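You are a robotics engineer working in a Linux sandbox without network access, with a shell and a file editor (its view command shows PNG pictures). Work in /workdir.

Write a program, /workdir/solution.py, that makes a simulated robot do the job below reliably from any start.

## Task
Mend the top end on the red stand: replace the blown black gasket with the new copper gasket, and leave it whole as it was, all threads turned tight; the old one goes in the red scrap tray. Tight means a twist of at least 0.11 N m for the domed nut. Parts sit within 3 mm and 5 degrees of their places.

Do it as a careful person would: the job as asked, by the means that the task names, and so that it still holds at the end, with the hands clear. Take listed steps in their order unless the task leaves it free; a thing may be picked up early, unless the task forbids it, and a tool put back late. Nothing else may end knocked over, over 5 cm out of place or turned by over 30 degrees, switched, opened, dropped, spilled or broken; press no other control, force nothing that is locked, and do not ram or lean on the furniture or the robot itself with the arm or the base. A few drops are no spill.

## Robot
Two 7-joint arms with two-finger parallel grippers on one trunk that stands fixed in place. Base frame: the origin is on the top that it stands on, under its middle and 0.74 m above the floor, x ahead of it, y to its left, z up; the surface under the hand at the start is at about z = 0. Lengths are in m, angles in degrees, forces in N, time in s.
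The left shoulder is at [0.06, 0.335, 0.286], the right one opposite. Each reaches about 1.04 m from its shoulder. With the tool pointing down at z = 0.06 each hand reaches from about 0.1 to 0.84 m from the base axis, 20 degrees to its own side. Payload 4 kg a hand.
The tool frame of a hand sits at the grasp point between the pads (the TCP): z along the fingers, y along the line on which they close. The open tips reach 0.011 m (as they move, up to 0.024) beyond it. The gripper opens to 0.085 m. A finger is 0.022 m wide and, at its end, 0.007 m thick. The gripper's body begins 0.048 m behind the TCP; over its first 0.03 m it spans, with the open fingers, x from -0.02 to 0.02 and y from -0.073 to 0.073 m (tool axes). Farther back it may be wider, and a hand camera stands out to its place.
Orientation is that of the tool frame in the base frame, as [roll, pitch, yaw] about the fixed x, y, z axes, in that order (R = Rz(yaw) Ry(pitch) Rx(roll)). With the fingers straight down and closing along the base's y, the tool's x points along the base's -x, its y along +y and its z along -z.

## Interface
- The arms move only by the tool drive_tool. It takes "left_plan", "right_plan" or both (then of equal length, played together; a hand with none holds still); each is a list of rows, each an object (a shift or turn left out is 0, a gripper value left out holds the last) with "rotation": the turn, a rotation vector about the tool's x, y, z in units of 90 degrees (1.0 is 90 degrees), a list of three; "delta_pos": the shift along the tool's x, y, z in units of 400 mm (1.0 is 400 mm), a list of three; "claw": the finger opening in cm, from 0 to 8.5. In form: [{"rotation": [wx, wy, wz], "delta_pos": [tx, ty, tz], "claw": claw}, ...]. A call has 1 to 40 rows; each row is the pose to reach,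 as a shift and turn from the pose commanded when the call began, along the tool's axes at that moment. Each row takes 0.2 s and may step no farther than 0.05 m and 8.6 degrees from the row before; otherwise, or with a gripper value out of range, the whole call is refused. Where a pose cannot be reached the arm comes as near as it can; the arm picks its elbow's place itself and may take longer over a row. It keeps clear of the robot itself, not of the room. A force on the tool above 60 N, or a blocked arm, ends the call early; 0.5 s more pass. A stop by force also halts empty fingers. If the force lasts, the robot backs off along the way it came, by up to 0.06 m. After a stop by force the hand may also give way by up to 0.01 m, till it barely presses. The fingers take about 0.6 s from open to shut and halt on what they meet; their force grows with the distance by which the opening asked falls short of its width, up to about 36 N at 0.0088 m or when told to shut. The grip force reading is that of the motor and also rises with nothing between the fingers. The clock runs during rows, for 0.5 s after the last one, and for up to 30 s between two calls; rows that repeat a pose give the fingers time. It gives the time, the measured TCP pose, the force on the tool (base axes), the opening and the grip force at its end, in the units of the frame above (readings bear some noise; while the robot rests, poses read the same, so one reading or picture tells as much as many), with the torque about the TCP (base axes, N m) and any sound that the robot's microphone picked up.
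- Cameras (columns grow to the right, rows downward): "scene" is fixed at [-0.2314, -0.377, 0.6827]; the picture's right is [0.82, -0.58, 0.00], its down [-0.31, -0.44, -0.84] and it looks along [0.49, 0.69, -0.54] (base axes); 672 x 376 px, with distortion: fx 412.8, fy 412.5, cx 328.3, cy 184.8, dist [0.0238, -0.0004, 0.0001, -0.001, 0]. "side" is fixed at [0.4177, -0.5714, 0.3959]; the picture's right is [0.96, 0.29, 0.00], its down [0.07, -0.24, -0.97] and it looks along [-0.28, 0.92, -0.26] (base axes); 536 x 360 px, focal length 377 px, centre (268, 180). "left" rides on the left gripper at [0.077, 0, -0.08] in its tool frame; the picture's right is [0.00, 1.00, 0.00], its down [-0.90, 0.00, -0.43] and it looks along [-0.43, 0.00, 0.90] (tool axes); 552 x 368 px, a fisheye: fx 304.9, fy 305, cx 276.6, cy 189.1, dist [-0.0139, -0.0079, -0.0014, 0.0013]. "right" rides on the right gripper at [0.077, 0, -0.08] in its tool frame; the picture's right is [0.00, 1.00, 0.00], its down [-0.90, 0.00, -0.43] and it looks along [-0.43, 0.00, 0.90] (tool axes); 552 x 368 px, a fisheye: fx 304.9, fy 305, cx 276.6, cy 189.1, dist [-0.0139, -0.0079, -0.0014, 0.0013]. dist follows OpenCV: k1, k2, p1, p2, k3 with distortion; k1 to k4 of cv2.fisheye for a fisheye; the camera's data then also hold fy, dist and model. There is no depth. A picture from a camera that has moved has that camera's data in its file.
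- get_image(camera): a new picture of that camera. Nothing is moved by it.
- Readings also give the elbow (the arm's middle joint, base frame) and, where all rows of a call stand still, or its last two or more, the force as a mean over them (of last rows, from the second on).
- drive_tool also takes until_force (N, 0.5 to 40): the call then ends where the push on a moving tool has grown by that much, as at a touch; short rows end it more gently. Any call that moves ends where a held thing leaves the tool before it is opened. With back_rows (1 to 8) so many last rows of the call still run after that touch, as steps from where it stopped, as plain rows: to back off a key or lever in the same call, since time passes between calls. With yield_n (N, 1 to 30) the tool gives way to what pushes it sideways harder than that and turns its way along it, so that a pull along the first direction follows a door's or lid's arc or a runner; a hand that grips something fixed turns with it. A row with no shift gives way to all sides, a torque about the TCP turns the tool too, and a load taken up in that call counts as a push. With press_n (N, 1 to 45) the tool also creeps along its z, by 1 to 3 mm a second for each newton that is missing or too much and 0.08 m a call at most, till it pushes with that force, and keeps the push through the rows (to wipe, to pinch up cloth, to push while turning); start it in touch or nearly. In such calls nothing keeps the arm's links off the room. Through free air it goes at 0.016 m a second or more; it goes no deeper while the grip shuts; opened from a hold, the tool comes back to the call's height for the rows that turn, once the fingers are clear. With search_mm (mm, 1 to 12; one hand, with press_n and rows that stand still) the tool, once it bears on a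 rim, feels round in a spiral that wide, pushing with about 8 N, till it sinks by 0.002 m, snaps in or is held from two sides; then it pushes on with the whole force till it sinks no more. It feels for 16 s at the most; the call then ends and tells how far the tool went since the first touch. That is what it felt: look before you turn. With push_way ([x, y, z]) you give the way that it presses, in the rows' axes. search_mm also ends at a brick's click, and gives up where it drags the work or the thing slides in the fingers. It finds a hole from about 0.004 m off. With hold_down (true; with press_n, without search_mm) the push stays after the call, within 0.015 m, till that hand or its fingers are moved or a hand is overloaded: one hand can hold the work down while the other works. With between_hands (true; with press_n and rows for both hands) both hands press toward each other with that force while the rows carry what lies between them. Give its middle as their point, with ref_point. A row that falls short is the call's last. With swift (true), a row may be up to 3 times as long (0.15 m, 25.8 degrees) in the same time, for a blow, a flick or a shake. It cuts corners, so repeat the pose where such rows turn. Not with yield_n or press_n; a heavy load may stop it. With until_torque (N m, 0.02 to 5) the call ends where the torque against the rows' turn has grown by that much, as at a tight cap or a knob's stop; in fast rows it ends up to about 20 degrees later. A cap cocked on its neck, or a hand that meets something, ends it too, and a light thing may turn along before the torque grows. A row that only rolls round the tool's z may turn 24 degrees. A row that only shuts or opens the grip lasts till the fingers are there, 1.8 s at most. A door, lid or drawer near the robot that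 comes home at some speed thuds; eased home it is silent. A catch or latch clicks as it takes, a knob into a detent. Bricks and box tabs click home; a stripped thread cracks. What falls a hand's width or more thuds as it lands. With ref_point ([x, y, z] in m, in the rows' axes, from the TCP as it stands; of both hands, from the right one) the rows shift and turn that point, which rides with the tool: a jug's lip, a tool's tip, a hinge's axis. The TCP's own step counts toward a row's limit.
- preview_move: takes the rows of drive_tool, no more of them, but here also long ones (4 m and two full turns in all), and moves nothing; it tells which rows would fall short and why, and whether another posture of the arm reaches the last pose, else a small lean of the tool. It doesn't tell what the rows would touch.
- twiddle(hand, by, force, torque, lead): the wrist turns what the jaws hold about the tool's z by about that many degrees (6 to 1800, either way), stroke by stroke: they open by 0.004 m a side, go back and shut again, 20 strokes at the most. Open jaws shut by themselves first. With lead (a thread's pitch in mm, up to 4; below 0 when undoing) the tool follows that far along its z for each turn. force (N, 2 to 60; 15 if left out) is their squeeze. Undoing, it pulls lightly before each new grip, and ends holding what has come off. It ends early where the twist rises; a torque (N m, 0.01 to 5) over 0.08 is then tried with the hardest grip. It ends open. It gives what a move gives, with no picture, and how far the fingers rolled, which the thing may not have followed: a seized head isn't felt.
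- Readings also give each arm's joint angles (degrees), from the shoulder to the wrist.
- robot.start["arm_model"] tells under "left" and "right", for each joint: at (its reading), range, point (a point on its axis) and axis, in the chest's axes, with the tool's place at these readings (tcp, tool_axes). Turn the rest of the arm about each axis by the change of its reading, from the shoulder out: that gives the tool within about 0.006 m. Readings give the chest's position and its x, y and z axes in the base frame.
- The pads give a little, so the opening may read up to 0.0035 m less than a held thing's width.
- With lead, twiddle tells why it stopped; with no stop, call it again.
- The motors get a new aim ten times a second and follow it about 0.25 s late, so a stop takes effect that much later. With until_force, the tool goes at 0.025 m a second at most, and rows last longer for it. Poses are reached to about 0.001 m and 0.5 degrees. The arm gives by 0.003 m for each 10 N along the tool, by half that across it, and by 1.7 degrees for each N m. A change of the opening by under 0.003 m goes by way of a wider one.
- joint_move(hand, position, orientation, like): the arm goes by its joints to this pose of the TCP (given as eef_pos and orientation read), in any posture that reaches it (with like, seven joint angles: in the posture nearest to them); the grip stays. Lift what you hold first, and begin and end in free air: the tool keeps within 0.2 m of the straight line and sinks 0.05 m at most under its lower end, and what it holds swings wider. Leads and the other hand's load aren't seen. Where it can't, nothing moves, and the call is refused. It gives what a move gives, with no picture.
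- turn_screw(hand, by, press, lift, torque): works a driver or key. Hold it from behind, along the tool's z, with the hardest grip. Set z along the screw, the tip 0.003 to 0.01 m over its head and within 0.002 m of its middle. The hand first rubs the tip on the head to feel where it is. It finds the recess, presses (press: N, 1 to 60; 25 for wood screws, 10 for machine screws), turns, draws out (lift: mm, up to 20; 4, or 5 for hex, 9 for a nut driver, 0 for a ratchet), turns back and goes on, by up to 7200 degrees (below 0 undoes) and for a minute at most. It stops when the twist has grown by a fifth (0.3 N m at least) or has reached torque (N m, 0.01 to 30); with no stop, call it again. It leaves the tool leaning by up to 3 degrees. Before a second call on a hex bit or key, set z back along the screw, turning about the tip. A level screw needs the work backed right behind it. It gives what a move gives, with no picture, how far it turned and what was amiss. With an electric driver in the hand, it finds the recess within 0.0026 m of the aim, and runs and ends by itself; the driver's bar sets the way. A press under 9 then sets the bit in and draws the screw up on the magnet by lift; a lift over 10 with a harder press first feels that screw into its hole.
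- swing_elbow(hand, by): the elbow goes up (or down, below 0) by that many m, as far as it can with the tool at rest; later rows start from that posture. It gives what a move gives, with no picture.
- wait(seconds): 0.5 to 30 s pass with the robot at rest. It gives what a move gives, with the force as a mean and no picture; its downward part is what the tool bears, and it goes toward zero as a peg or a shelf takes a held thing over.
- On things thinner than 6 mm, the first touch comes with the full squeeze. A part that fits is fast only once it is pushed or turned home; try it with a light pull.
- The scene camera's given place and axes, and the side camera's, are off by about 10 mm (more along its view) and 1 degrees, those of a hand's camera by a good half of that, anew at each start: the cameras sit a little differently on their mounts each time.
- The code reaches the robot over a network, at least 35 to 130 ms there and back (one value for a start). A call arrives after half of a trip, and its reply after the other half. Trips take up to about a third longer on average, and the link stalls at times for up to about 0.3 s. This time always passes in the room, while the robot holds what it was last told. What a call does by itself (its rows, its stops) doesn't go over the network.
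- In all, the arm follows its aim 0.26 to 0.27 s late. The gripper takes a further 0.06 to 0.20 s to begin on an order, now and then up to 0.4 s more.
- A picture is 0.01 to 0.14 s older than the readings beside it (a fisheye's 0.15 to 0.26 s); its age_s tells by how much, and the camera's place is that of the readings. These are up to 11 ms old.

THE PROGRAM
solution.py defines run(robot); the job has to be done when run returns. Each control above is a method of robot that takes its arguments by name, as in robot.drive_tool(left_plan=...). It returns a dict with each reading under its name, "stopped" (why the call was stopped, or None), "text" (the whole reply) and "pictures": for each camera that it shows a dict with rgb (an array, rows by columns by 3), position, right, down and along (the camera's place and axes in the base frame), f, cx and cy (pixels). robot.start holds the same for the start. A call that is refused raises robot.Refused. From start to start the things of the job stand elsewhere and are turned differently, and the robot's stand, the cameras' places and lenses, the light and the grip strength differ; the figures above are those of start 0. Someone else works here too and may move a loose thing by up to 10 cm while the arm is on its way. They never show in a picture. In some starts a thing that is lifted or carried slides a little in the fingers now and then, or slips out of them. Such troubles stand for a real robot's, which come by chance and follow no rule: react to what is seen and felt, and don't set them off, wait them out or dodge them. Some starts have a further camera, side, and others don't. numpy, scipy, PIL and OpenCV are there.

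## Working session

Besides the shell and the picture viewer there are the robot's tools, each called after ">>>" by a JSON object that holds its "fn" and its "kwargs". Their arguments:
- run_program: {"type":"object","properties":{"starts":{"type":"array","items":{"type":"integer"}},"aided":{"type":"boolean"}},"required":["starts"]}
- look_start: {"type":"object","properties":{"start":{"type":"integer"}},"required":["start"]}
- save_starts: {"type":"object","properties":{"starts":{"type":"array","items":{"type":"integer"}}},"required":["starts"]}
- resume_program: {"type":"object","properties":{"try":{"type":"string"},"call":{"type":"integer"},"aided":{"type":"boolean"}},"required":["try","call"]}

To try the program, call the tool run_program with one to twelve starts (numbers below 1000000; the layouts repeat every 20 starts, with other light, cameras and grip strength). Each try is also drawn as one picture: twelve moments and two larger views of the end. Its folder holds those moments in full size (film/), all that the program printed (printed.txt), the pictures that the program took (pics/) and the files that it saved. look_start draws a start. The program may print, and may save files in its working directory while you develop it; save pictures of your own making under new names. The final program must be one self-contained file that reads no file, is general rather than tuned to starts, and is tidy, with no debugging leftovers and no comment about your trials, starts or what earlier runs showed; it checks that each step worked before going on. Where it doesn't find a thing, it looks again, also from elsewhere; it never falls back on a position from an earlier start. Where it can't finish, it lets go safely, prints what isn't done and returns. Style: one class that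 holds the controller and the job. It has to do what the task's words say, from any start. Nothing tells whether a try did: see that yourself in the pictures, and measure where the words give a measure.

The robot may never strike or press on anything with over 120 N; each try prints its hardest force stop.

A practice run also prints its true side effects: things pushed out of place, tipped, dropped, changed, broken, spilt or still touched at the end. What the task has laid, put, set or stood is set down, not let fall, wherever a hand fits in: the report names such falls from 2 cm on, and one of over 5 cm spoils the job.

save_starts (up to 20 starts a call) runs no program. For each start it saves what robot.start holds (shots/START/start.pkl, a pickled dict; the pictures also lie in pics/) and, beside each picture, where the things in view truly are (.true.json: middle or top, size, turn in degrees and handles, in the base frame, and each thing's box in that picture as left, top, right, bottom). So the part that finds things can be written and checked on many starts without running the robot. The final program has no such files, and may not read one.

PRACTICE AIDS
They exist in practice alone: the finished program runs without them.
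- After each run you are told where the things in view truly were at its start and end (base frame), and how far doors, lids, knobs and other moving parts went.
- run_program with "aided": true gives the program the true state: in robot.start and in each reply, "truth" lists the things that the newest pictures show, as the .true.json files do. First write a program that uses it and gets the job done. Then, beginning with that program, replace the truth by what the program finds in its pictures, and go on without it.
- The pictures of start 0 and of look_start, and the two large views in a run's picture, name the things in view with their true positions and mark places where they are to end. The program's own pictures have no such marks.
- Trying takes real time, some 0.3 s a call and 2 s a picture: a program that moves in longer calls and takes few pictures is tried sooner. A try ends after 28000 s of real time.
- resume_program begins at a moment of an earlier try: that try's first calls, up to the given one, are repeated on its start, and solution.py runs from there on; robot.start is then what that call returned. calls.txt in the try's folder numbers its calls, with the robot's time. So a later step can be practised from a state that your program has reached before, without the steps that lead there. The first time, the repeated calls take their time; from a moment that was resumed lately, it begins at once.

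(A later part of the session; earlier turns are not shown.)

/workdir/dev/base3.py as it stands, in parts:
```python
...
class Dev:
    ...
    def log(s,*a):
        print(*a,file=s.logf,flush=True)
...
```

>>> {"fn": "run_program", "kwargs": {"starts": [8,19,17,7,24,46,1,23,50], "aided": true}}

```text
start 8: the program ran to its end; ended at 251 s after 80 calls; force stops 0; side effects: head nut is still touched; picture: runs/012_start8/film.png
truly, at the start (base frame, m): new copper gasket middle [0.315, 0.127, 0.021], turned -95.0 degrees; finned cylinder head middle [0.184, 0.259, 0.129], turned -90.0 degrees; camshaft middle [0.185, 0.265, 0.151], turned -90.0 degrees; rocker carrier middle [0.185, 0.255, 0.162], turned -90.0 degrees; domed nut middle [0.161, 0.284, 0.182], turned -90.0 degrees; domed nut middle [0.209, 0.284, 0.182], turned -90.0 degrees; domed nut middle [0.161, 0.226, 0.182], turned -90.0 degrees; domed nut middle [0.209, 0.226, 0.182], turned -90.0 degrees; blown black gasket middle [0.185, 0.245, 0.097], turned -90.0 degrees; scrap tray top [0.172, 0.065, 0.004], turned -90.0 degrees; top end leaflet middle [0.498, 0.257, 0.133], turned -89.0 degrees; steel parts pan middle [0.315, 0.43, 0.008], turned -90.0 degrees; ramp plate middle [0.35, -0.1, 0.007], turned -90.0 degrees; wooden gasket rest middle [0.317, 0.142, 0.01], turned -95.0 degrees
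truly, at the end (base frame, m): new copper gasket middle [0.315, 0.127, 0.021], turned -95.0 degrees; finned cylinder head middle [0.184, 0.259, 0.129], turned -90.0 degrees; camshaft middle [0.185, 0.265, 0.151], turned -90.0 degrees; rocker carrier middle [0.185, 0.255, 0.162], turned -90.0 degrees; domed nut middle [0.161, 0.284, 0.189], turned -90.0 degrees; domed nut middle [0.209, 0.284, 0.182], turned -90.0 degrees; domed nut middle [0.161, 0.226, 0.182], turned -90.0 degrees; domed nut middle [0.059, 0.159, 0.009], turned 157.0 degrees; blown black gasket middle [0.185, 0.245, 0.097], turned -90.0 degrees; scrap tray top [0.172, 0.065, 0.004], turned -90.0 degrees; wooden gasket rest middle [0.317, 0.142, 0.01], turned -95.0 degrees; steel parts pan middle [0.315, 0.43, 0.008], turned -90.0 degrees; red scrap tray middle [0.172, 0.065, 0.012], turned -90.0 degrees; top end leaflet middle [0.498, 0.257, 0.133], turned -89.0 degrees; beige shorts middle [0.037, 0.761, 0.028], its own corners (two of the hem, then the upper outer ends) [[-0.037, 0.753, 0.001], [0.053, 0.854, 0.002], [0.003, 0.811, 0.023], [0.137, 0.8, 0.001]], the middle of its top edge [0.099, 0.815, 0.017], 20% lying open; long steel sleeve middle [0.175, -0.105, 0.02], turned -90.0 degrees
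EXC nut stuck

start 19: the program ran to its end; ended at 482 s after 168 calls; force stops 0; side effects: blown gasket is still touched; picture: runs/012_start19/film.png
truly, at the start (base frame, m): new copper gasket middle [0.389, -0.083, 0.021], turned -73.0 degrees; finned cylinder head middle [0.234, 0.109, 0.129], turned -90.0 degrees; camshaft middle [0.235, 0.115, 0.151], turned -90.0 degrees; rocker carrier middle [0.235, 0.105, 0.162], turned -90.0 degrees; domed nut middle [0.211, 0.134, 0.182], turned -90.0 degrees; domed nut middle [0.259, 0.134, 0.182], turned -90.0 degrees; domed nut middle [0.211, 0.076, 0.182], turned -90.0 degrees; domed nut middle [0.259, 0.076, 0.182], turned -90.0 degrees; blown black gasket middle [0.235, 0.095, 0.097], turned -90.0 degrees; scrap tray top [0.222, -0.085, 0.004], turned -90.0 degrees; top end leaflet middle [0.554, 0.035, 0.133], turned -90.0 degrees; steel parts pan middle [0.365, 0.28, 0.008], turned -90.0 degrees; wooden gasket rest middle [0.384, -0.068, 0.01], turned -73.0 degrees
truly, at the end (base frame, m): new copper gasket middle [0.389, -0.083, 0.021], turned -73.0 degrees; finned cylinder head middle [0.368, 0.107, 0.032], turned -90.0 degrees; camshaft middle [0.369, 0.114, 0.054], turned -90.0 degrees; rocker carrier middle [0.369, 0.104, 0.065], turned -90.0 degrees; domed nut middle [0.1, 0.155, 0.009], turned -20.0 degrees; domed nut middle [0.233, 0.251, 0.009], turned -90.0 degrees; domed nut middle [0.27, 0.269, 0.009], turned -102.0 degrees; domed nut middle [0.101, 0.115, 0.009], turned -4.0 degrees; blown black gasket middle [0.225, -0.081, 0.088], turned -90.0 degrees; scrap tray top [0.222, -0.085, 0.004], turned -90.0 degrees; red scrap tray middle [0.222, -0.085, 0.012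], turned -90.0 degrees; long steel sleeve middle [0.225, -0.255, 0.02], turned -90.0 degrees; black starter ratchet middle [0.3, -0.25, 0.005], turned -90.0 degrees; wooden gasket rest middle [0.384, -0.068, 0.01], turned -73.0 degrees; ramp plate middle [0.4, -0.25, 0.007], turned -90.0 degrees; finned sheave middle [0.24, -0.36, 0.013], turned -90.0 degrees
EXC short

start 17: the program ran to its end; ended at 476 s after 168 calls; force stops 0; side effects: blown gasket is still touched; picture: runs/012_start17/film.png
truly, at the start (base frame, m): new copper gasket middle [0.306, -0.109, 0.021], turned -101.0 degrees; finned cylinder head middle [0.184, 0.108, 0.129], turned -90.0 degrees; camshaft middle [0.185, 0.115, 0.151], turned -90.0 degrees; rocker carrier middle [0.185, 0.105, 0.162], turned -90.0 degrees; domed nut middle [0.161, 0.134, 0.182], turned -90.0 degrees; domed nut middle [0.209, 0.134, 0.182], turned -90.0 degrees; domed nut middle [0.161, 0.076, 0.182], turned -90.0 degrees; domed nut middle [0.209, 0.076, 0.182], turned -90.0 degrees; blown black gasket middle [0.185, 0.095, 0.097], turned -90.0 degrees; scrap tray top [0.172, -0.085, 0.004], turned -90.0 degrees; top end leaflet middle [0.496, 0.034, 0.133], turned -87.0 degrees; steel parts pan middle [0.315, 0.28, 0.008], turned -90.0 degrees; wooden gasket rest middle [0.309, -0.094, 0.01], turned -101.0 degrees; folded grey shorts middle [0.342, 0.611, 0.024], turned 1.0 degrees; folded grey shorts middle [0.356, 0.604, 0.008], turned -1.0 degrees
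truly, at the end (base frame, m): new copper gasket middle [0.306, -0.109, 0.021], turned -101.0 degrees; finned cylinder head middle [0.319, 0.107, 0.032], turned -90.0 degrees; camshaft middle [0.32, 0.113, 0.054], turned -90.0 degrees; rocker carrier middle [0.32, 0.103, 0.065], turned -90.0 degrees; domed nut middle [0.205, 0.25, 0.009], turned -98.0 degrees; domed nut middle [0.309, 0.011, 0.009], turned 143.0 degrees; domed nut middle [0.35, 0.014, 0.009], turned 152.0 degrees; domed nut middle [0.05, 0.145, 0.009], turned -17.0 degrees; blown black gasket middle [0.174, -0.079, 0.146], turned -90.0 degrees; scrap tray top [0.172, -0.085, 0.004], turned -90.0 degrees; red scrap tray middle [0.172, -0.085, 0.012], turned -90.0 degrees; long steel sleeve middle [0.175, -0.255, 0.02], turned -90.0 degrees; black starter ratchet middle [0.25, -0.25, 0.005], turned -90.0 degrees; wooden gasket rest middle [0.309, -0.094, 0.01], turned -101.0 degrees; ramp plate middle [0.35, -0.25, 0.007], turned -90.0 degrees; finned sheave middle [0.19, -0.36, 0.013], turned -90.0 degrees
EXC short

start 7: the program ran to its end; ended at 323 s after 95 calls; force stops 0; side effects: head nut is still touched; picture: runs/012_start7/film.png
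truly, at the start (base frame, m): new copper gasket middle [0.412, 0.085, 0.021], turned -90.0 degrees; finned cylinder head middle [0.284, 0.208, 0.129], turned -90.0 degrees; camshaft middle [0.285, 0.215, 0.151], turned -90.0 degrees; rocker carrier middle [0.285, 0.205, 0.162], turned -90.0 degrees; domed nut middle [0.261, 0.234, 0.182], turned -90.0 degrees; domed nut middle [0.309, 0.234, 0.182], turned -90.0 degrees; domed nut middle [0.261, 0.176, 0.182], turned -90.0 degrees; domed nut middle [0.309, 0.176, 0.182], turned -90.0 degrees; blown black gasket middle [0.285, 0.195, 0.097], turned -90.0 degrees; scrap tray top [0.272, 0.015, 0.004], turned -90.0 degrees; top end leaflet middle [0.585, 0.192, 0.133], turned -91.0 degrees; wooden gasket rest middle [0.412, 0.1, 0.01], turned -90.0 degrees; red scrap tray middle [0.272, 0.015, 0.012], turned -90.0 degrees; steel parts pan middle [0.415, 0.38, 0.008], turned -90.0 degrees; ramp plate middle [0.45, -0.15, 0.007], turned -90.0 degrees; folded grey shorts middle [0.442, 0.711, 0.024], turned 1.0 degrees
truly, at the end (base frame, m): new copper gasket middle [0.412, 0.085, 0.021], turned -90.0 degrees; finned cylinder head middle [0.284, 0.208, 0.129], turned -90.0 degrees; camshaft middle [0.285, 0.215, 0.151], turned -90.0 degrees; rocker carrier middle [0.285, 0.205, 0.162], turned -90.0 degrees; domed nut middle [0.421, 0.245, 0.009], turned -43.0 degrees; domed nut middle [0.31, 0.234, 0.221], turned -86.0 degrees; domed nut middle [0.261, 0.176, 0.182], turned -90.0 degrees; domed nut middle [0.42, 0.206, 0.009], turned -180.0 degrees; blown black gasket middle [0.285, 0.195, 0.097], turned -90.0 degrees; scrap tray top [0.272, 0.015, 0.004], turned -90.0 degrees; wooden gasket rest middle [0.412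, 0.1, 0.01], turned -90.0 degrees; steel parts pan middle [0.415, 0.38, 0.008], turned -90.0 degrees; top end leaflet middle [0.585, 0.192, 0.133], turned -91.0 degrees; red scrap tray middle [0.272, 0.015, 0.012], turned -90.0 degrees; beige shorts middle [0.138, 0.711, 0.028], its own corners (two of the hem, then the upper outer ends) [[0.063, 0.703, 0.001], [0.153, 0.804, 0.002], [0.103, 0.761, 0.023], [0.237, 0.75, 0.001]], the middle of its top edge [0.199, 0.765, 0.017], 20% lying open; long steel sleeve middle [0.275, -0.155, 0.02], turned -90.0 degrees
EXC

start 24: the program ran to its end; ended at 504 s after 179 calls; force stops 0; side effects: blown gasket is still touched; picture: runs/012_start24/film.png
truly, at the start (base frame, m): new copper gasket middle [0.313, -0.055, 0.021], turned -88.0 degrees; finned cylinder head middle [0.184, 0.108, 0.129], turned -90.0 degrees; camshaft middle [0.185, 0.115, 0.151], turned -90.0 degrees; rocker carrier middle [0.185, 0.105, 0.162], turned -90.0 degrees; domed nut middle [0.161, 0.134, 0.182], turned -90.0 degrees; domed nut middle [0.209, 0.134, 0.182], turned -90.0 degrees; domed nut middle [0.161, 0.076, 0.182], turned -90.0 degrees; domed nut middle [0.209, 0.076, 0.182], turned -90.0 degrees; blown black gasket middle [0.185, 0.095, 0.097], turned -90.0 degrees; scrap tray top [0.172, -0.085, 0.004], turned -90.0 degrees; top end leaflet middle [0.501, 0.054, 0.133], turned -85.0 degrees; wooden gasket rest middle [0.313, -0.039, 0.01], turned -88.0 degrees
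truly, at the end (base frame, m): new copper gasket middle [0.313, -0.055, 0.021], turned -88.0 degrees; finned cylinder head middle [0.32, 0.105, 0.032], turned -90.0 degrees; camshaft middle [0.321, 0.111, 0.054], turned -90.0 degrees; rocker carrier middle [0.321, 0.103, 0.065], turned -90.0 degrees; domed nut middle [0.205, 0.25, 0.009], turned -98.0 degrees; domed nut middle [0.22, 0.29, 0.009], turned -100.0 degrees; domed nut middle [0.381, -0.12, 0.009], turned 131.0 degrees; domed nut middle [0.049, 0.145, 0.009], turned -17.0 degrees; blown black gasket middle [0.174, -0.08, 0.206], turned -89.0 degrees; scrap tray top [0.172, -0.085, 0.004], turned -90.0 degrees; red scrap tray middle [0.172, -0.085, 0.012], turned -90.0 degrees; long steel sleeve middle [0.175, -0.255, 0.02], turned -90.0 degrees; black starter ratchet middle [0.25, -0.25, 0.005], turned -90.0 degrees; wooden gasket rest middle [0.313, -0.039, 0.01], turned -88.0 degrees; ramp plate middle [0.35, -0.25, 0.007], turned -90.0 degrees; finned sheave middle [0.19, -0.36, 0.013], turned -90.0 degrees
EXC short

start 46: the program ran to its end; ended at 457 s after 168 calls; force stops 0; side effects: blown gasket is still touched; picture: runs/012_start46/film.png
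truly, at the start (base frame, m): new copper gasket middle [0.318, 0.024, 0.021], turned -97.0 degrees; finned cylinder head middle [0.184, 0.158, 0.129], turned -90.0 degrees; camshaft middle [0.185, 0.165, 0.151], turned -90.0 degrees; rocker carrier middle [0.185, 0.155, 0.162], turned -90.0 degrees; domed nut middle [0.161, 0.184, 0.182], turned -90.0 degrees; domed nut middle [0.209, 0.184, 0.182], turned -90.0 degrees; domed nut middle [0.161, 0.126, 0.182], turned -90.0 degrees; domed nut middle [0.209, 0.126, 0.182], turned -90.0 degrees; blown black gasket middle [0.185, 0.145, 0.097], turned -90.0 degrees; scrap tray top [0.172, -0.035, 0.004], turned -90.0 degrees; top end leaflet middle [0.496, 0.204, 0.133], turned -94.0 degrees; steel parts pan middle [0.315, 0.33, 0.008], turned -90.0 degrees; folded grey shorts middle [0.342, 0.661, 0.024], turned 1.0 degrees; folded grey shorts middle [0.356, 0.654, 0.008], turned -1.0 degrees
truly, at the end (base frame, m): new copper gasket middle [0.318, 0.024, 0.021], turned -97.0 degrees; finned cylinder head middle [0.049, 0.157, 0.032], turned -90.0 degrees; camshaft middle [0.049, 0.163, 0.054], turned -90.0 degrees; rocker carrier middle [0.05, 0.153, 0.065], turned -90.0 degrees; domed nut middle [0.32, 0.195, 0.009], turned -164.0 degrees; domed nut middle [0.22, 0.3, 0.009], turned -104.0 degrees; domed nut middle [0.35, 0.125, 0.009], turned 169.0 degrees; domed nut middle [0.319, 0.155, 0.009], turned -180.0 degrees; blown black gasket middle [0.172, -0.028, 0.095], turned -90.0 degrees; scrap tray top [0.172, -0.035, 0.004], turned -90.0 degrees; red scrap tray middle [0.172, -0.035, 0.012], turned -90.0 degrees; long steel sleeve middle [0.175, -0.205, 0.02], turned -90.0 degrees; black starter ratchet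 middle [0.25, -0.2, 0.005], turned -90.0 degrees; wooden gasket rest middle [0.32, 0.04, 0.01], turned -97.0 degrees; ramp plate middle [0.35, -0.2, 0.007], turned -90.0 degrees; finned sheave middle [0.19, -0.31, 0.013], turned -90.0 degrees
EXC short

start 1: the program ran to its end; ended at 1021 s after 417 calls; force stops 0; side effects: none; picture: runs/012_start1/film.png
truly, at the start (base frame, m): new copper gasket middle [0.415, -0.07, 0.021], turned -90.0 degrees; finned cylinder head middle [0.284, 0.109, 0.129], turned -90.0 degrees; camshaft middle [0.285, 0.115, 0.151], turned -90.0 degrees; rocker carrier middle [0.285, 0.105, 0.162], turned -90.0 degrees; domed nut middle [0.261, 0.134, 0.182], turned -90.0 degrees; domed nut middle [0.309, 0.134, 0.182], turned -90.0 degrees; domed nut middle [0.261, 0.076, 0.182], turned -90.0 degrees; domed nut middle [0.309, 0.076, 0.182], turned -90.0 degrees; blown black gasket middle [0.285, 0.095, 0.097], turned -90.0 degrees; scrap tray top [0.281, -0.058, 0.004], turned -99.0 degrees; top end leaflet middle [0.596, 0.035, 0.133], turned -86.0 degrees
truly, at the end (base frame, m): new copper gasket middle [0.285, 0.095, 0.097], turned -90.0 degrees; finned cylinder head middle [0.285, 0.109, 0.129], turned -90.0 degrees; camshaft middle [0.285, 0.115, 0.151], turned -90.0 degrees; rocker carrier middle [0.286, 0.105, 0.162], turned -90.0 degrees; domed nut middle [0.261, 0.134, 0.182], turned -103.0 degrees; domed nut middle [0.309, 0.134, 0.182], turned -106.0 degrees; domed nut middle [0.261, 0.076, 0.182], turned -89.0 degrees; domed nut middle [0.309, 0.076, 0.182], turned 65.0 degrees; blown black gasket middle [0.282, -0.052, 0.005], turned -99.0 degrees; scrap tray top [0.281, -0.058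, 0.004], turned -99.0 degrees; red scrap tray middle [0.281, -0.058, 0.012], turned -99.0 degrees; wooden gasket rest middle [0.415, -0.055, 0.01], turned -90.0 degrees; top end leaflet middle [0.596, 0.035, 0.133], turned -86.0 degrees; steel parts pan middle [0.415, 0.28, 0.008], turned -90.0 degrees; beige shorts middle [0.137, 0.611, 0.028], its own corners (two of the hem, then the upper outer ends) [[0.063, 0.603, 0.001], [0.153, 0.704, 0.002], [0.103, 0.661, 0.023], [0.237, 0.65, 0.001]], the middle of its top edge [0.199, 0.665, 0.017], 20% lying open; long steel sleeve middle [0.275, -0.255, 0.02], turned -90.0 degrees

start 23: the program ran to its end; ended at 1003 s after 418 calls; force stops 0; side effects: none; picture: runs/012_start23/film.png
truly, at the start (base frame, m): new copper gasket middle [0.423, 0.018, 0.021], turned -80.0 degrees; finned cylinder head middle [0.284, 0.108, 0.129], turned -90.0 degrees; camshaft middle [0.285, 0.115, 0.151], turned -90.0 degrees; rocker carrier middle [0.285, 0.105, 0.162], turned -90.0 degrees; domed nut middle [0.261, 0.134, 0.182], turned -90.0 degrees; domed nut middle [0.309, 0.134, 0.182], turned -90.0 degrees; domed nut middle [0.261, 0.076, 0.182], turned -90.0 degrees; domed nut middle [0.309, 0.076, 0.182], turned -90.0 degrees; blown black gasket middle [0.285, 0.095, 0.097], turned -90.0 degrees; scrap tray top [0.272, -0.085, 0.004], turned -90.0 degrees; wooden gasket rest middle [0.421, 0.034, 0.01], turned -80.0 degrees; red scrap tray middle [0.272, -0.085, 0.012], turned -90.0 degrees; top end leaflet middle [0.61, 0.064, 0.133], turned -86.0 degrees; black starter ratchet middle [0.35, -0.25, 0.005], turned -90.0 degrees; long steel sleeve middle [0.275, -0.255, 0.02], turned -90.0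 degrees; ramp plate middle [0.45, -0.25, 0.007], turned -90.0 degrees
truly, at the end (base frame, m): new copper gasket middle [0.285, 0.094, 0.097], turned -90.0 degrees; finned cylinder head middle [0.285, 0.109, 0.129], turned -90.0 degrees; camshaft middle [0.286, 0.115, 0.151], turned -90.0 degrees; rocker carrier middle [0.286, 0.106, 0.162], turned -90.0 degrees; domed nut middle [0.261, 0.134, 0.182], turned -95.0 degrees; domed nut middle [0.309, 0.134, 0.182], turned -109.0 degrees; domed nut middle [0.261, 0.076, 0.182], turned -89.0 degrees; domed nut middle [0.309, 0.076, 0.182], turned -113.0 degrees; blown black gasket middle [0.271, -0.081, 0.005], turned -90.0 degrees; scrap tray top [0.272, -0.085, 0.004], turned -90.0 degrees; wooden gasket rest middle [0.421, 0.034, 0.01], turned -80.0 degrees; red scrap tray middle [0.272, -0.085, 0.012], turned -90.0 degrees; top end leaflet middle [0.61, 0.064, 0.133], turned -86.0 degrees; steel parts pan middle [0.415, 0.28, 0.008], turned -90.0 degrees; beige shorts middle [0.138, 0.611, 0.028], its own corners (two of the hem, then the upper outer ends) [[0.063, 0.603, 0.001], [0.153, 0.704, 0.002], [0.103, 0.661, 0.023], [0.237, 0.65, 0.001]], the middle of its top edge [0.199, 0.665, 0.017], 20% lying open; long steel sleeve middle [0.275, -0.255, 0.02], turned -90.0 degrees

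start 50: the program ran to its end; ended at 786 s after 330 calls; force stops 0; side effects: none; picture: runs/012_start50/film.png
truly, at the start (base frame, m): new copper gasket middle [0.417, -0.104, 0.021], turned -93.0 degrees; finned cylinder head middle [0.284, 0.108, 0.129], turned -90.0 degrees; camshaft middle [0.285, 0.115, 0.151], turned -90.0 degrees; rocker carrier middle [0.285, 0.105, 0.162], turned -90.0 degrees; domed nut middle [0.261, 0.134, 0.182], turned -90.0 degrees; domed nut middle [0.309, 0.134, 0.182], turned -90.0 degrees; domed nut middle [0.261, 0.076, 0.182], turned -90.0 degrees; domed nut middle [0.309, 0.076, 0.182], turned -90.0 degrees; blown black gasket middle [0.285, 0.095, 0.097], turned -90.0 degrees; scrap tray top [0.267, -0.053, 0.004], turned -99.0 degrees; wooden gasket rest middle [0.417, -0.089, 0.01], turned -93.0 degrees; red scrap tray middle [0.267, -0.053, 0.012], turned -99.0 degrees; long steel sleeve middle [0.275, -0.255, 0.02], turned -90.0 degrees; black starter ratchet middle [0.35, -0.25, 0.005], turned -90.0 degrees; ramp plate middle [0.45, -0.25, 0.007], turned -90.0 degrees
truly, at the end (base frame, m): new copper gasket middle [0.285, 0.095, 0.097], turned -90.0 degrees; finned cylinder head middle [0.284, 0.109, 0.129], turned -90.0 degrees; camshaft middle [0.285, 0.115, 0.151], turned -90.0 degrees; rocker carrier middle [0.285, 0.105, 0.162], turned -90.0 degrees; domed nut middle [0.261, 0.134, 0.182], turned -105.0 degrees; domed nut middle [0.421, 0.145, 0.009], turned -163.0 degrees; domed nut middle [0.285, 0.251, 0.009], turned -90.0 degrees; domed nut middle [0.309, 0.076, 0.182], turned -89.0 degrees; blown black gasket middle [0.267, -0.048, 0.005], turned -99.0 degrees; scrap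 tray top [0.267, -0.053, 0.004], turned -99.0 degrees; steel parts pan middle [0.415, 0.28, 0.008], turned -90.0 degrees; top end leaflet middle [0.591, 0.148, 0.133], turned -86.0 degrees; wooden gasket rest middle [0.417, -0.089, 0.01], turned -93.0 degrees; red scrap tray middle [0.267, -0.053, 0.012], turned -99.0 degrees; beige shorts middle [0.138, 0.611, 0.028], its own corners (two of the hem, then the upper outer ends) [[0.063, 0.603, 0.001], [0.153, 0.704, 0.002], [0.103, 0.661, 0.023], [0.237, 0.65, 0.001]], the middle of its top edge [0.199, 0.665, 0.017], 20% lying open; ramp plate middle [0.45, -0.25, 0.007], turned -90.0 degrees
EXC short
```

```bash
cd /workdir; cat > dev/lg.sh <<'E'
#!/bin/bash
# lg.sh run start from-pattern count
sed -n "/$3/,\$p" /workdir/runs/$1_start$2/log.txt | head -${4:-40} | sed -E 's/, /,/g; s/ J \[[^]]*\]//; s/stopped in row [0-9]+ \(right hand\): the /STOP /; s/   T //; s/finned cylinder //; s/rocker //' | cut -c1-${5:-175}
E
chmod +x dev/lg.sh; dev/lg.sh 012 1 '=== STACK$' 400 | awk '/=== NUTS/{exit} {print}' | grep -v '^camshaft' | sed -E 's/ M \[[^]]*\]//' | awk '{ if ($0 ~ /^(head|carrier|blown|new copper)/) {gsub(/ \[0\.[0-9]+,0\.[0-9]+\]$/,""); printf " | %s",$0} else printf "\n%s",$0}' | cut -c1-260
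```

```text
=== STACK | heading 90 spring True | head [0.284,0.109,0.129] -90.0 0 | carrier [0.286,0.105,0.162] -89.0 0
grip t 445.9 p [0.285,0.1065,0.1567] e [0.0,-0.5,0.2] [0.0,0.1,0.0] h 90 F [-1.0,0.4,0.2] op 0.0656 g 40.3  | head [0.284,0.109,0.129] -90.0 0 | carrier [0.286,0.105,0.162] -90.0 0
lift12 t 448.8 p [0.2856,0.107,0.169] e [0.6,0.0,0.5] [0.0,0.1,0.0] h 90 F [0.1,-0.5,-10.0] op 0.0656 g 40.6  | head [0.284,0.109,0.141] -90.0 0 | carrier [0.286,0.106,0.174] -90.0 0
lift100 t 454.2 p [0.2854,0.1062,0.2566] e [0.4,-0.8,-0.1] [0.0,0.1,0.0] h 90 F [-0.1,0.4,-9.4] op 0.0656 g 40.4  | head [0.284,0.108,0.229] -90.0 0 | carrier [0.285,0.105,0.262] -90.0 0
stack low t 459.4 p [0.1502,0.1048,0.0697] e [0.2,-0.2,0.0] [0.0,0.1,0.0] h 90 F [0.2,0.4,-9.4] op 0.0656 g 40.1  | head [0.149,0.107,0.042] -90.0 0 | carrier [0.15,0.103,0.075] -90.0 0
stack set t 461.3 p [0.15,0.1049,0.0595] e [0.0,-0.1,-2.5] [0.0,0.1,0.0] h 90 F [0.0,-0.7,-8.2] op 0.0656 g 40.8 STOP force on the tool changed by as muc | head [0.149,0.107,0.032] -90.0 0 | carrier [0.15,0.103,0.065] -90.0 0
=== OLD GASKET | blown black gasket [0.285,0.095,0.097] -90.0 0
old at t 477.7 p [0.2852,0.035,0.1109] e [0.2,-0.6,-2.5] [-0.1,-0.1,-0.0] h 90 F [0.9,0.4,-0.4] op 0.0365 g 0.0 
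old grip t 479.3 p [0.2852,0.0349,0.1109] e [0.2,-0.7,-2.5] [-0.1,-0.1,-0.0] h 90 F [0.2,-0.4,-0.2] op 0.0215 g 40.9  | blown black gasket [0.285,0.095,0.097] -90.0 0
old up15 t 480.9 p [0.285,0.0349,0.1255] e [0.0,-0.7,-2.9] [-0.1,-0.1,-0.0] h 90 F [-0.5,0.3,-0.2] op 0.0215 g 40.7  | blown black gasket [0.285,0.095,0.111] -90.0 0
old up t 485.4 p [0.2857,0.0349,0.2161] e [0.7,-0.7,-2.3] [0.0,-0.1,-0.0] h 90 F [-0.7,-1.1,-0.9] op 0.0215 g 40.4  | blown black gasket [0.285,0.095,0.202] -90.0 0
tray ok True (row 24: the arm would meet the robot's body; short by 0.0 m and 71.0 degrees; another posture of the arm reaches the la
tray t 488.5 p [0.2711,-0.1104,0.058] e [-1.5,0.3,-3.4] [0.1,-0.0,-0.2] h 81 F [-0.1,-0.2,-0.4] op 0.0215 g 40.8  | blown black gasket [0.28,-0.051,0.044] -99.0 0
tray low t 491.1 p [0.2729,-0.1109,0.0302] e [0.3,-0.2,0.2] [0.1,-0.0,-0.1] h 81 F [0.0,-0.7,0.5] op 0.0215 g 41.1 STOP force on the tool changed by as mu | blown black gasket [0.282,-0.052,0.005] -99.0 0
=== NEW GASKET | new copper gasket [0.415,-0.07,0.021] -90.0 0
new grip t 500.3 p [0.4153,-0.1294,0.0377] e [0.3,-0.0,0.3] [-0.1,-0.1,-0.3] h 90 F [-0.8,0.3,-0.8] op 0.0214 g 41.2  | new copper gasket [0.415,-0.07,0.021] -90.0 0
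new up t 502.0 p [0.4146,-0.1295,0.0676] e [-0.4,-0.1,0.2] [-0.1,-0.1,-0.3] h 90 F [0.0,0.2,0.1] op 0.0214 g 41.1  | new copper gasket [0.414,-0.07,0.051] -90.0 0
new over t 505.0 p [0.2845,0.0346,0.2107] e [-0.5,-1.0,-0.7] [0.0,-0.1,0.1] h 90 F [-0.8,-0.3,0.1] op 0.0214 g 41.5  | new copper gasket [0.284,0.094,0.194] -90.0 0
new in t 508.4 p [0.2852,0.0351,0.1882] e [0.2,-0.5,-0.2] [0.0,-0.1,0.1] h 90 F [0.1,-0.4,0.1] op 0.0214 g 40.5  | new copper gasket [0.285,0.094,0.171] -90.0 0
new mid t 510.6 p [0.2848,0.0352,0.1523] e [-0.2,-0.4,-1.1] [0.0,-0.1,0.1] h 90 F [-0.1,0.1,0.2] op 0.0214 g 40.8  | new copper gasket [0.284,0.095,0.135] -90.0 0
new down t 513.3 p [0.285,0.0348,0.1137] e [0.0,-0.8,0.2] [0.0,-0.1,0.1] h 90 F [-0.1,-1.3,0.6] op 0.0214 g 40.3 STOP force on the tool changed by as mu | new copper gasket [0.284,0.094,0.097] -90.0 0 | new copper gasket [0.285,0.094,0.097] -90.0 0 | new coppe
=== STACK BACK | head [0.149,0.107,0.032] -90.0 0 | carrier [0.15,0.103,0.065] -90.0 0
regrip t 525.3 p [0.1506,0.1049,0.0596] e [0.6,-0.1,0.1] [0.2,0.2,-0.1] h 90 F [-0.1,0.6,0.9] op 0.0651 g 40.4  | head [0.15,0.107,0.032] -90.0 0 | carrier [0.151,0.104,0.065] -90.0 0
up t 527.1 p [0.1503,0.1034,0.0784] e [0.3,-1.6,-1.1] [0.0,0.1,-0.1] h 90 F [1.1,0.6,-9.9] op 0.0651 g 40.8  | head [0.149,0.106,0.051] -90.0 0 | carrier [0.151,0.102,0.084] -90.0 0
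stack over t 533.5 p [0.2849,0.1067,0.2486] e [-0.1,-0.3,-1.1] [0.0,0.2,-0.1] h 90 F [-0.7,-0.3,-10.0] op 0.0651 g 40.7  | head [0.284,0.109,0.221] -90.0 0 | carrier [0.285,0.105,0.254] -90.0 0
stack in t 536.8 p [0.2855,0.1059,0.2265] e [0.5,-1.1,-0.2] [0.0,0.2,-0.1] h 90 F [-0.1,0.4,-9.2] op 0.0651 g 40.7  | head [0.284,0.108,0.198] -90.0 0 | carrier [0.286,0.105,0.231] -90.0 0
stack mid t 539.4 p [0.2853,0.107,0.1858] e [0.3,0.0,-0.9] [0.0,0.1,-0.1] h 90 F [0.5,0.3,-9.8] op 0.0651 g 40.8  | head [0.284,0.109,0.158] -90.0 0 | carrier [0.286,0.106,0.191] -90.0 0
stack down t 542.3 p [0.2854,0.1066,0.1567] e [0.4,-0.4,-2.3] [0.1,0.1,-0.1] h 90 F [-0.2,0.5,-7.8] op 0.0651 g 40.2 STOP force on the tool changed by as mu | new copper gasket [0.285,0.095,0.097] -90.0 0 | head [0.284,0.109,0.129] -90.0 0 | carrier [0.286,0.1
```

```bash
cd /workdir; dev/lg.sh 012 1 '=== NUTS' 400 230 | grep -v '^domed nut\|^nut {' | sed -E 's/ e \[[^]]*\] \[[^]]*\]//; s/ g [0-9.]+//' | awk '!/^on (600|900|1200|1500)/' | cut -c1-170 | head -95
```

```text
=== NUTS ON
nut grip t 552.2 p [0.4191,0.1047,0.026] h 0 F [-0.4,0.7,0.0] M [0.02,0.02,-0.01] op 0.014 
nut up t 553.8 p [0.4194,0.1051,0.0485] h 0 F [0.0,0.1,-0.4] M [-0.02,0.01,0.0] op 0.014 
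overstud t 557.9 p [0.3083,0.0754,0.2201] h 90 F [-0.5,-0.2,0.8] M [-0.02,-0.02,-0.03] op 0.014 
onstud t 559.8 p [0.3091,0.0747,0.2074] h 90 F [-0.7,-2.7,1.0] M [-0.01,-0.02,0.02] op 0.014 STOP force on the tool changed by as muc
on 180 t 562.7 p [0.3091,0.0772,0.2067] h -90 F [0.6,2.9,0.0] M [0.09,0.02,0.05] op 0.014 
on 360 t 569.7 p [0.3088,0.0769,0.207] h -90 F [-2.5,1.7,1.0] M [0.15,-0.03,0.0] op 0.014 
on 540 t 577.0 p [0.3089,0.0767,0.2061] h -90 F [1.9,2.5,1.7] M [0.12,-0.02,-0.02] op 0.014 
on 720 t 584.2 p [0.3088,0.0764,0.2054] h -90 F [0.8,-1.6,1.4] M [0.09,-0.04,-0.03] op 0.014 
on 1080 t 599.0 p [0.3088,0.0761,0.204] h -90 F [0.6,-1.5,0.8] M [0.08,-0.02,0.05] op 0.014 
on 1260 t 606.0 p [0.309,0.0767,0.2027] h -90 F [1.5,2.3,-0.1] M [0.17,-0.01,-0.04] op 0.014 
on 1440 t 613.2 p [0.3087,0.0763,0.2019] h -90 F [-2.0,2.1,1.2] M [0.13,-0.07,0.01] op 0.014 
on 1620 t 620.3 p [0.3087,0.0765,0.202] h -90 F [-0.9,2.2,2.1] M [0.17,-0.08,-0.05] op 0.014 
on 1800 t 627.2 p [0.3093,0.077,0.2017] h -90 F [-2.7,1.9,2.5] M [-0.01,0.04,-0.01] op 0.014 
on 1980 t 634.4 p [0.309,0.0761,0.2015] h -90 F [0.5,-2.6,0.9] M [0.13,-0.03,0.0] op 0.014 
on 2160 t 641.4 p [0.309,0.0759,0.2007] h -90 F [1.8,1.7,0.9] M [0.12,0.03,0.02] op 0.014 
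on 2340 t 646.3 p [0.309,0.0756,0.201] h 80 F [-0.4,-0.1,-0.1] M [-0.05,-0.11,-0.11] op 0.014 STOP torque grew by the amount asked; th
STOP torque grew by the amount asked; the commanded pose is now the measured one
w t 647.3 p [0.309,0.0755,0.201] h 80 F [-0.6,0.5,-0.7] M [-0.05,-0.11,-0.06] op 0.014 
  probe 77 77.7 0.11 0.4 0.014 
  probe 74 74.8 0.18 -0.1 0.014 
  probe 71 72.0 0.11 -0.2 0.014 
  probe 68 69.1 0.09 0.6 0.014 
  probe 65 65.9 0.26 1.1 0.014 
  probe 62 63.0 0.26 -3.6 0.0144 
nut grip t 664.1 p [0.4191,0.0663,0.0273] h -17 F [0.5,0.5,0.2] M [0.02,-0.01,0.0] op 0.0138 
nut up t 665.8 p [0.4186,0.0658,0.0504] h -17 F [0.1,0.1,-0.1] M [0.02,0.02,-0.03] op 0.0138 
overstud t 670.7 p [0.2596,0.1326,0.2237] h 113 F [1.0,0.2,-0.4] M [0.03,0.0,0.0] op 0.0138 
onstud t 672.8 p [0.2616,0.133,0.2084] h 113 F [2.3,0.0,0.2] M [0.0,0.0,0.01] op 0.0138 STOP force on the tool changed by as muc
on 180 t 675.9 p [0.2606,0.1352,0.2078] h -67 F [1.1,3.7,-0.1] M [0.16,-0.05,-0.02] op 0.0138 
on 360 t 683.3 p [0.2609,0.1341,0.2061] h -67 F [3.4,0.9,-0.3] M [0.14,-0.02,0.0] op 0.0138 
on 540 t 690.4 p [0.2611,0.134,0.2054] h -67 F [0.1,1.0,2.2] M [0.16,0.02,-0.02] op 0.0138 
on 720 t 697.2 p [0.2611,0.1337,0.2045] h -67 F [2.5,1.2,-0.3] M [0.15,0.04,-0.04] op 0.0138 
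on 1080 t 711.2 p [0.2609,0.1341,0.204] h -67 F [0.7,-0.5,0.4] M [0.17,-0.02,0.01] op 0.0138 
on 1260 t 718.0 p [0.2608,0.1342,0.2032] h -67 F [1.0,1.3,1.0] M [0.14,-0.06,0.03] op 0.0138 
on 1440 t 725.0 p [0.2608,0.1344,0.2023] h -67 F [1.2,0.6,0.9] M [0.04,-0.03,0.0] op 0.0138 
on 1620 t 731.8 p [0.2609,0.134,0.2013] h -67 F [3.5,0.2,-0.6] M [0.07,0.05,0.02] op 0.0138 
on 1800 t 739.0 p [0.2611,0.134,0.2008] h -67 F [1.5,0.6,1.7] M [0.14,0.05,-0.02] op 0.0138 
on 1980 t 746.0 p [0.2608,0.1344,0.2005] h -67 F [1.8,1.1,1.8] M [0.16,-0.02,0.01] op 0.0138 
on 2160 t 753.0 p [0.2607,0.1343,0.1996] h -64 F [1.7,-0.3,0.8] M [-0.11,-0.04,-0.08] op 0.0138 STOP torque grew by the amount asked; th
STOP torque grew by the amount asked; the commanded pose is now the measured one
w t 754.1 p [0.2607,0.1343,0.1996] h -64 F [-0.6,-1.2,1.2] M [-0.04,-0.07,-0.06] op 0.0138 
  probe -7 -7.1 0.07 -0.6 0.0138 
  probe -10 -10.0 0.06 0.1 0.0138 
  probe -13 -12.8 0.08 1.9 0.0138 
  probe -16 -15.8 0.05 -0.3 0.0138 
  probe -19 -18.7 0.1 0.5 0.0138 
  probe 38 38.2 0.1 1.6 0.0138 
  probe 35 35.1 0.1 0.7 0.0138 
  probe 32 32.1 0.21 -0.2 0.0138 
  probe 29 29.4 0.29 1.3 0.0138 
  probe 26 26.5 0.21 1.5 0.0145 
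  probe 23 23.4 0.24 0.9 0.0145 
  probe 20 20.3 0.22 1.6 0.0145 
  probe 17 17.4 0.26 0.6 0.0145 
  probe 14 14.5 0.35 -0.1 0.0145 
  probe 11 11.4 0.26 1.1 0.0148 
  probe 8 8.3 0.25 3.6 0.0152 
  probe 5 5.3 0.22 0.3 0.0152 
  probe 2 2.2 0.28 2.9 0.0155 
  probe -1 -0.9 0.28 -1.0 0.0155 
  probe -4 -3.8 0.2 0.5 0.0162 
  probe -7 -7.0 0.22 0.1 0.0162 
  probe -10 -9.8 0.15 0.2 0.0162 
  probe -13 -12.8 0.06 0.2 0.0162 
  probe -16 -15.8 0.12 0.5 0.0162 
nut grip t 796.0 p [0.418,0.1476,0.0264] h 17 F [-0.3,-0.1,0.5] M [0.0,-0.01,0.0] op 0.0139 
nut up t 797.6 p [0.418,0.1473,0.0486] h 17 F [-0.6,-0.2,-0.6] M [0.02,-0.02,-0.02] op 0.0139 
overstud t 801.3 p [0.3084,0.1345,0.2206] h 90 F [0.3,0.2,-0.1] M [0.03,-0.03,0.02] op 0.0139 
onstud t 803.3 p [0.3091,0.1339,0.2071] h 90 F [-0.1,-0.4,0.2] M [-0.01,-0.02,-0.06] op 0.0139 STOP force on the tool changed by as muc
on 180 t 806.1 p [0.309,0.134,0.2067] h -90 F [1.6,-1.9,-2.1] M [0.04,-0.02,-0.03] op 0.0139 
on 360 t 812.9 p [0.3091,0.133,0.2069] h -90 F [-0.1,-6.1,-0.3] M [0.01,-0.03,0.03] op 0.0139 
on 540 t 820.9 p [0.3091,0.1333,0.2067] h -90 F [1.2,-4.8,0.8] M [0.05,-0.01,-0.03] op 0.0139 
on 720 t 828.8 p [0.309,0.133,0.2064] h -90 F [-1.8,-6.2,1.3] M [0.02,-0.05,0.02] op 0.0139 
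on 1080 t 844.5 p [0.3091,0.1331,0.2068] h -90 F [1.1,-6.1,1.0] M [-0.04,0.01,0.0] op 0.0139 
on 1260 t 852.3 p [0.309,0.1334,0.2069] h -90 F [-1.8,-6.1,1.3] M [-0.01,0.06,-0.01] op 0.0139 
on 1440 t 860.2 p [0.3091,0.1337,0.2062] h -90 F [-0.8,-6.1,0.0] M [0.0,-0.03,-0.01] op 0.0139 
on 1620 t 868.1 p [0.309,0.1331,0.2061] h -90 F [0.1,-5.3,-0.1] M [-0.06,0.04,-0.01] op 0.0139 
on 1800 t 876.0 p [0.3093,0.1335,0.2061] h -90 F [0.3,-6.0,-0.4] M [-0.05,-0.01,0.01] op 0.0139 
on 1980 t 883.7 p [0.309,0.1331,0.2063] h -90 F [0.9,-5.1,0.6] M [-0.02,0.01,0.01] op 0.0139 
on 2160 t 891.4 p [0.3091,0.1332,0.2061] h -90 F [-1.4,-7.4,0.3] M [-0.04,0.06,-0.02] op 0.0139 
on 2340 t 897.5 p [0.3104,0.1356,0.215] h 75 F [0.8,-1.8,10.9] M [-0.07,0.1,0.05] op 0.0 STOP torque grew by the amount asked; th
STOP torque grew by the amount asked; the commanded pose is now the measured one
w t 898.5 p [0.3106,0.1356,0.2149] h 75 F [-0.5,-2.3,11.1] M [-0.09,0.0,-0.01] op 0.0 
fingers rolled: 0.0 | strokes: 0 | stopped: the grip shut on nothing
tw t 900.4 p [0.3103,0.1343,0.2152] h 75 F [0.0,0.3,0.7] M [-0.01,0.0,0.01] op 0.0 the grip shut on nothing
nut grip t 908.2 p [0.2824,0.2526,0.0291] h 90 F [-0.4,-0.3,0.1] M [0.01,0.01,-0.01] op 0.0138 
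nut up t 909.9 p [0.2838,0.2519,0.052] h 90 F [0.2,0.0,0.1] M [-0.02,-0.01,-0.01] op 0.0138 
overstud t 912.9 p [0.2613,0.0764,0.2209] h 108 F [-0.2,-0.6,-0.1] M [-0.04,0.03,0.0] op 0.0138 
onstud t 914.7 p [0.2605,0.0778,0.2098] h 108 F [-0.6,0.8,0.4] M [-0.04,-0.01,0.01] op 0.0138 STOP force on the tool changed by as muc
on 180 t 917.6 p [0.2618,0.0741,0.2093] h -72 F [1.3,-4.0,-0.3] M [-0.02,-0.07,0.05] op 0.0138 
on 360 t 925.3 p [0.2613,0.0754,0.2088] h -72 F [3.1,-4.0,0.1] M [0.04,-0.09,0.03] op 0.0138 
on 540 t 933.4 p [0.2613,0.0756,0.2085] h -72 F [2.5,-3.2,0.0] M [0.08,-0.06,-0.01] op 0.0138 
on 720 t 940.9 p [0.2616,0.0746,0.2085] h -72 F [1.1,-3.3,0.8] M [-0.01,-0.09,0.02] op 0.0138 
on 1080 t 955.1 p [0.2613,0.0753,0.2086] h -72 F [1.8,-5.2,1.0] M [-0.01,-0.01,0.0] op 0.0138 
```

```bash
cd /workdir; for s in 1 8 7 50 24; do echo "== $s"; grep -A1 '^span' runs/012_start$s/log.txt | grep -v '^--' | sed -E 's/np.float64//g; s/\.([0-9])[0-9]{3,}/.\1/g; s/ e \[.* h / h /; s/ F \[.* J / J /' | paste - - | cut -c1-170; grep 'SHORT\|^tray ok' runs/012_start$s/log.txt | sed -E 's/ F \[.* J / J /' | cut -c1-220; done; tail -12 runs/012_start7/log.txt | cut -c1-200 | grep -v '\^\^'; grep -h '^grip\|^touch fin\|^lift1\|^stack set' runs/012_start{19,17,24,46}/log.txt | sed -E 's/ e \[.* h / h /; s/ M \[[^]]*\]//; s/ J .*//'
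```

```text
== 1
span [(-93.5), (130.4)] -90.0 180	at t 37.2 p [0.3, 0.0, 0.201] h -90 J [102, 55, 89, 91, -55, 89, -101] 
span [(-85.4), (131.7)] -66.8 180	at t 141.3 p [0.2, 0.1, 0.2] h -67 J [92, 36, 44, 84, -26, 70, -112] 
span [(-90.2), (137.7)] -90.0 180	at t 244.4 p [0.3, 0.1, 0.2] h -90 J [93, 44, 60, 80, -38, 77, -122] 
span [(-88.3), (124.3)] -71.9 180	at t 345.8 p [0.2, 0.0, 0.2] h -72 J [96, 31, 49, 96, -25, 65, -111] 
tray ok True (row 24: the arm would meet the robot's body; short by 0.0 m and 71.0 degrees; another posture of the arm reaches the la
== 8
span [(-77.0), (141.0)] -57.9 180	at t 27.4 p [0.2, 0.2, 0.2] h -58 J [104, 54, 69, 68, -49, 87, -102] 
span [(-71.3), (31.5)] -30.0 60	at t 135.9 p [0.1, 0.2, 0.2] h -30 J [100, 54, 54, 54, -41, 87, -89] 
== 7
span [(-88.2), (144.2)] -61.9 180	at t 26.1 p [0.3, 0.1, 0.1] h -62 J [95, 54, 73, 72, -51, 88, -92] 
span [(-81.6), (150.4)] -30.0 180	at t 126.3 p [0.2, 0.2, 0.1] h -30 J [81, 45, 24, 61, -17, 77, -90] 
span [(-85.8), (154.9)] -85.4 240	at t 237.9 p [0.3, 0.2, 0.2] h -85 J [88, 55, 60, 56, -45, 89, -128] 
== 50
span [(-93.5), (130.4)] -90.0 180	at t 37.1 p [0.3, 0.0, 0.2] h -90 J [102, 55, 89, 91, -54, 88, -101] 
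span [(-85.4), (131.7)] -66.8 180	at t 132.6 p [0.261, 0.1, 0.2] h -67 J [92, 36, 44, 85, -26, 69, -111] 
span [(-90.2), (137.7)] -90.0 180	at t 234.3 p [0.3, 0.1, 0.2] h -90 J [94, 45, 61, 80, -39, 77, -121] 
span [(-88.3), (124.3)] -71.9 180	at t 337.0 p [0.2, 0.0, 0.2] h -72 J [97, 32, 52, 96, -27, 66, -110] 
tray ok True (row 24: the arm would meet the robot's body; short by 0.0 m and 71.0 degrees; another posture of the arm reaches the la
SHORT t 786.0 p [0.4163, 0.1511, 0.026] e [-3.7, 6.1, -1.5] [0.7, 0.5, 0.3] h 17 J [38, 60, -32, 71, 32, 58, -57] 
    s.show('SHORT'); s.log(s.extra()); raise RuntimeError('short')
== 24
span [(-82.1), (116.3)] -72.8 180	at t 38.1 p [0.2, 0.0, 0.2] h -73 J [116, 42, 79, 100, -43, 75, -101] 
span [(-74.2), (116.0)] -69.1 180	at t 138.3 p [0.1, 0.1, 0.2] h -69 J [115, 40, 64, 92, -37, 73, -114] 
span [(-79.8), (123.2)] -68.2 180	at t 240.3 p [0.21, 0.1, 0.1] h -68 J [104, 37, 54, 89, -31, 70, -113] 
span [(-75.9), (116.0)] -69.9 180	at t 342.6 p [0.1, 0.0, 0.2] h -70 J [99, 23, 32, 102, -14, 59, -132] 
tray ok False (row 2: joint 4 at its end (1 is at the shoulder); short by 0.136 m and 0.0 degrees; no clear posture reaches the last p
SHORT t 503.5 p [0.1743, -0.1378, 0.1573] e [2.3, 0.6, 95.9] [-0.1, 0.1, 0.2] h 90 J [-40, 24, -103, 145, 33, 31, 1] 
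    s.show('SHORT'); s.log(s.extra()); raise RuntimeError('short')
stroke 240 t 242.8 p [0.3098, 0.2336, 0.2012] e [0.8, -0.4, -1.3] [0.0, -0.0, 0.2] h 155 F [-0.4, -0.3, -2.8] M [-0.01, 0.11, 0.02] op 0.0142 g 37.8 J [47, 56, -54, 53, 43, 87, 67] 
stroke 2160 t 319.6 p [0.3089, 0.2334, 0.2101] e [-0.1, -0.6, 0.9] [-0.0, 0.1, -0.0] h 155 F [0.3, 0.2, 0.4] M [-0.01, 0.04, 0.04] op 0.0142 g 37.8 J [47, 56, -56, 52, 43, 89, 67] 
off t 320.9 p [0.3087, 0.2341, 0.2141] e [-0.3, 0.1, -0.1] [-0.0, 0.1, -0.1] h 155 F [-0.3, 0.2, 0.2] M [0.02, 0.02, -0.01] op 0.0142 g 37.5 J [48, 56, -55, 51, 43, 89, 67] 
nutup t 322.4 p [0.3091, 0.2341, 0.2381] e [0.1, 0.1, -1.1] [-0.0, 0.1, -0.1] h 155 F [0.5, -1.2, -0.7] M [-0.01, 0.01, 0.01] op 0.0142 g 37.5 J [49, 55, -55, 48, 42, 92, 68] 
Traceback (most recent call last):
  File "solution.py", line 120, in run
    try: job(d,robot)
  File "solution.py", line 250, in job
    h=next(h for h in hs if can(d,Q+Z(0.027),h))
StopIteration

touch fin t 435.2 p [0.2352, 0.1064, 0.147] h 90 F [-0.4, -0.6, 1.0] op 0.0789 g 0.3
grip t 438.5 p [0.2348, 0.1056, 0.1503] h 90 F [-1.8, -0.5, 1.6] op 0.0721 g 21.6
lift12 t 441.4 p [0.2357, 0.1055, 0.1573] h 90 F [-1.6, -0.6, -10.6] op 0.0721 g 22.0
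lift100 t 446.9 p [0.2357, 0.1072, 0.2487] h 90 F [-0.2, -0.1, -9.2] op 0.0721 g 21.7
stack set t 453.9 p [0.3695, 0.1046, 0.0531] h 90 F [-0.1, 0.2, -10.2] op 0.0721 g 22.0
touch fin t 432.1 p [0.1845, 0.1081, 0.1473] h 90 F [0.6, -0.4, 0.9] op 0.0781 g 0.0
grip t 434.9 p [0.1849, 0.1071, 0.1507] h 90 F [-0.4, 0.8, 0.3] op 0.072 g 33.5
lift12 t 437.8 p [0.1846, 0.1071, 0.1628] h 90 F [-0.2, -0.1, -9.6] op 0.072 g 34.2
lift100 t 443.2 p [0.1831, 0.1063, 0.2519] h 90 F [0.4, 0.0, -9.8] op 0.072 g 34.0
stack set t 449.6 p [0.3196, 0.1052, 0.0637] h 90 F [-0.4, -0.5, -8.6] op 0.0652 g 32.8
touch fin t 445.3 p [0.1848, 0.1078, 0.1472] h 90 F [0.4, -0.5, 1.7] op 0.078 g 0.3
grip t 448.4 p [0.1851, 0.1071, 0.1549] h 90 F [-0.5, -0.4, 8.5] op 0.0649 g 22.5
lift12 t 451.4 p [0.1854, 0.1067, 0.1608] h 90 F [0.3, 0.8, -10.0] op 0.0649 g 23.1
touch fin t 456.9 p [0.1852, 0.1076, 0.1472] h 90 F [-0.5, -0.3, 1.8] op 0.0778 g 0.3
grip t 460.1 p [0.185, 0.1081, 0.1547] h 90 F [-1.7, -0.1, 7.4] op 0.0652 g 22.5
lift12 t 463.1 p [0.1849, 0.1076, 0.1576] h 90 F [-0.1, 3.6, -9.3] op 0.0652 g 22.3
lift100 t 468.7 p [0.1854, 0.1072, 0.2546] h 90 F [-0.8, 0.1, -10.1] op 0.0652 g 22.6
stack set t 475.9 p [0.3205, 0.1046, 0.0582] h 90 F [0.0, 0.6, -9.8] op 0.0652 g 22.5
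touch fin t 412.3 p [0.184, 0.1569, 0.147] h 90 F [0.4, 0.2, 0.4] op 0.079 g 0.2
grip t 414.7 p [0.1852, 0.1565, 0.1496] h 90 F [0.3, -0.3, -0.4] op 0.0719 g 38.8
lift12 t 417.6 p [0.1843, 0.1569, 0.1615] h 90 F [0.2, -0.4, -9.8] op 0.0719 g 38.8
lift100 t 423.0 p [0.1849, 0.1564, 0.2491] h 90 F [0.7, -0.1, -9.6] op 0.0719 g 38.8
stack set t 430.1 p [0.0496, 0.1544, 0.0524] h 90 F [0.6, 0.0, -9.4] op 0.0719 g 39.1
```

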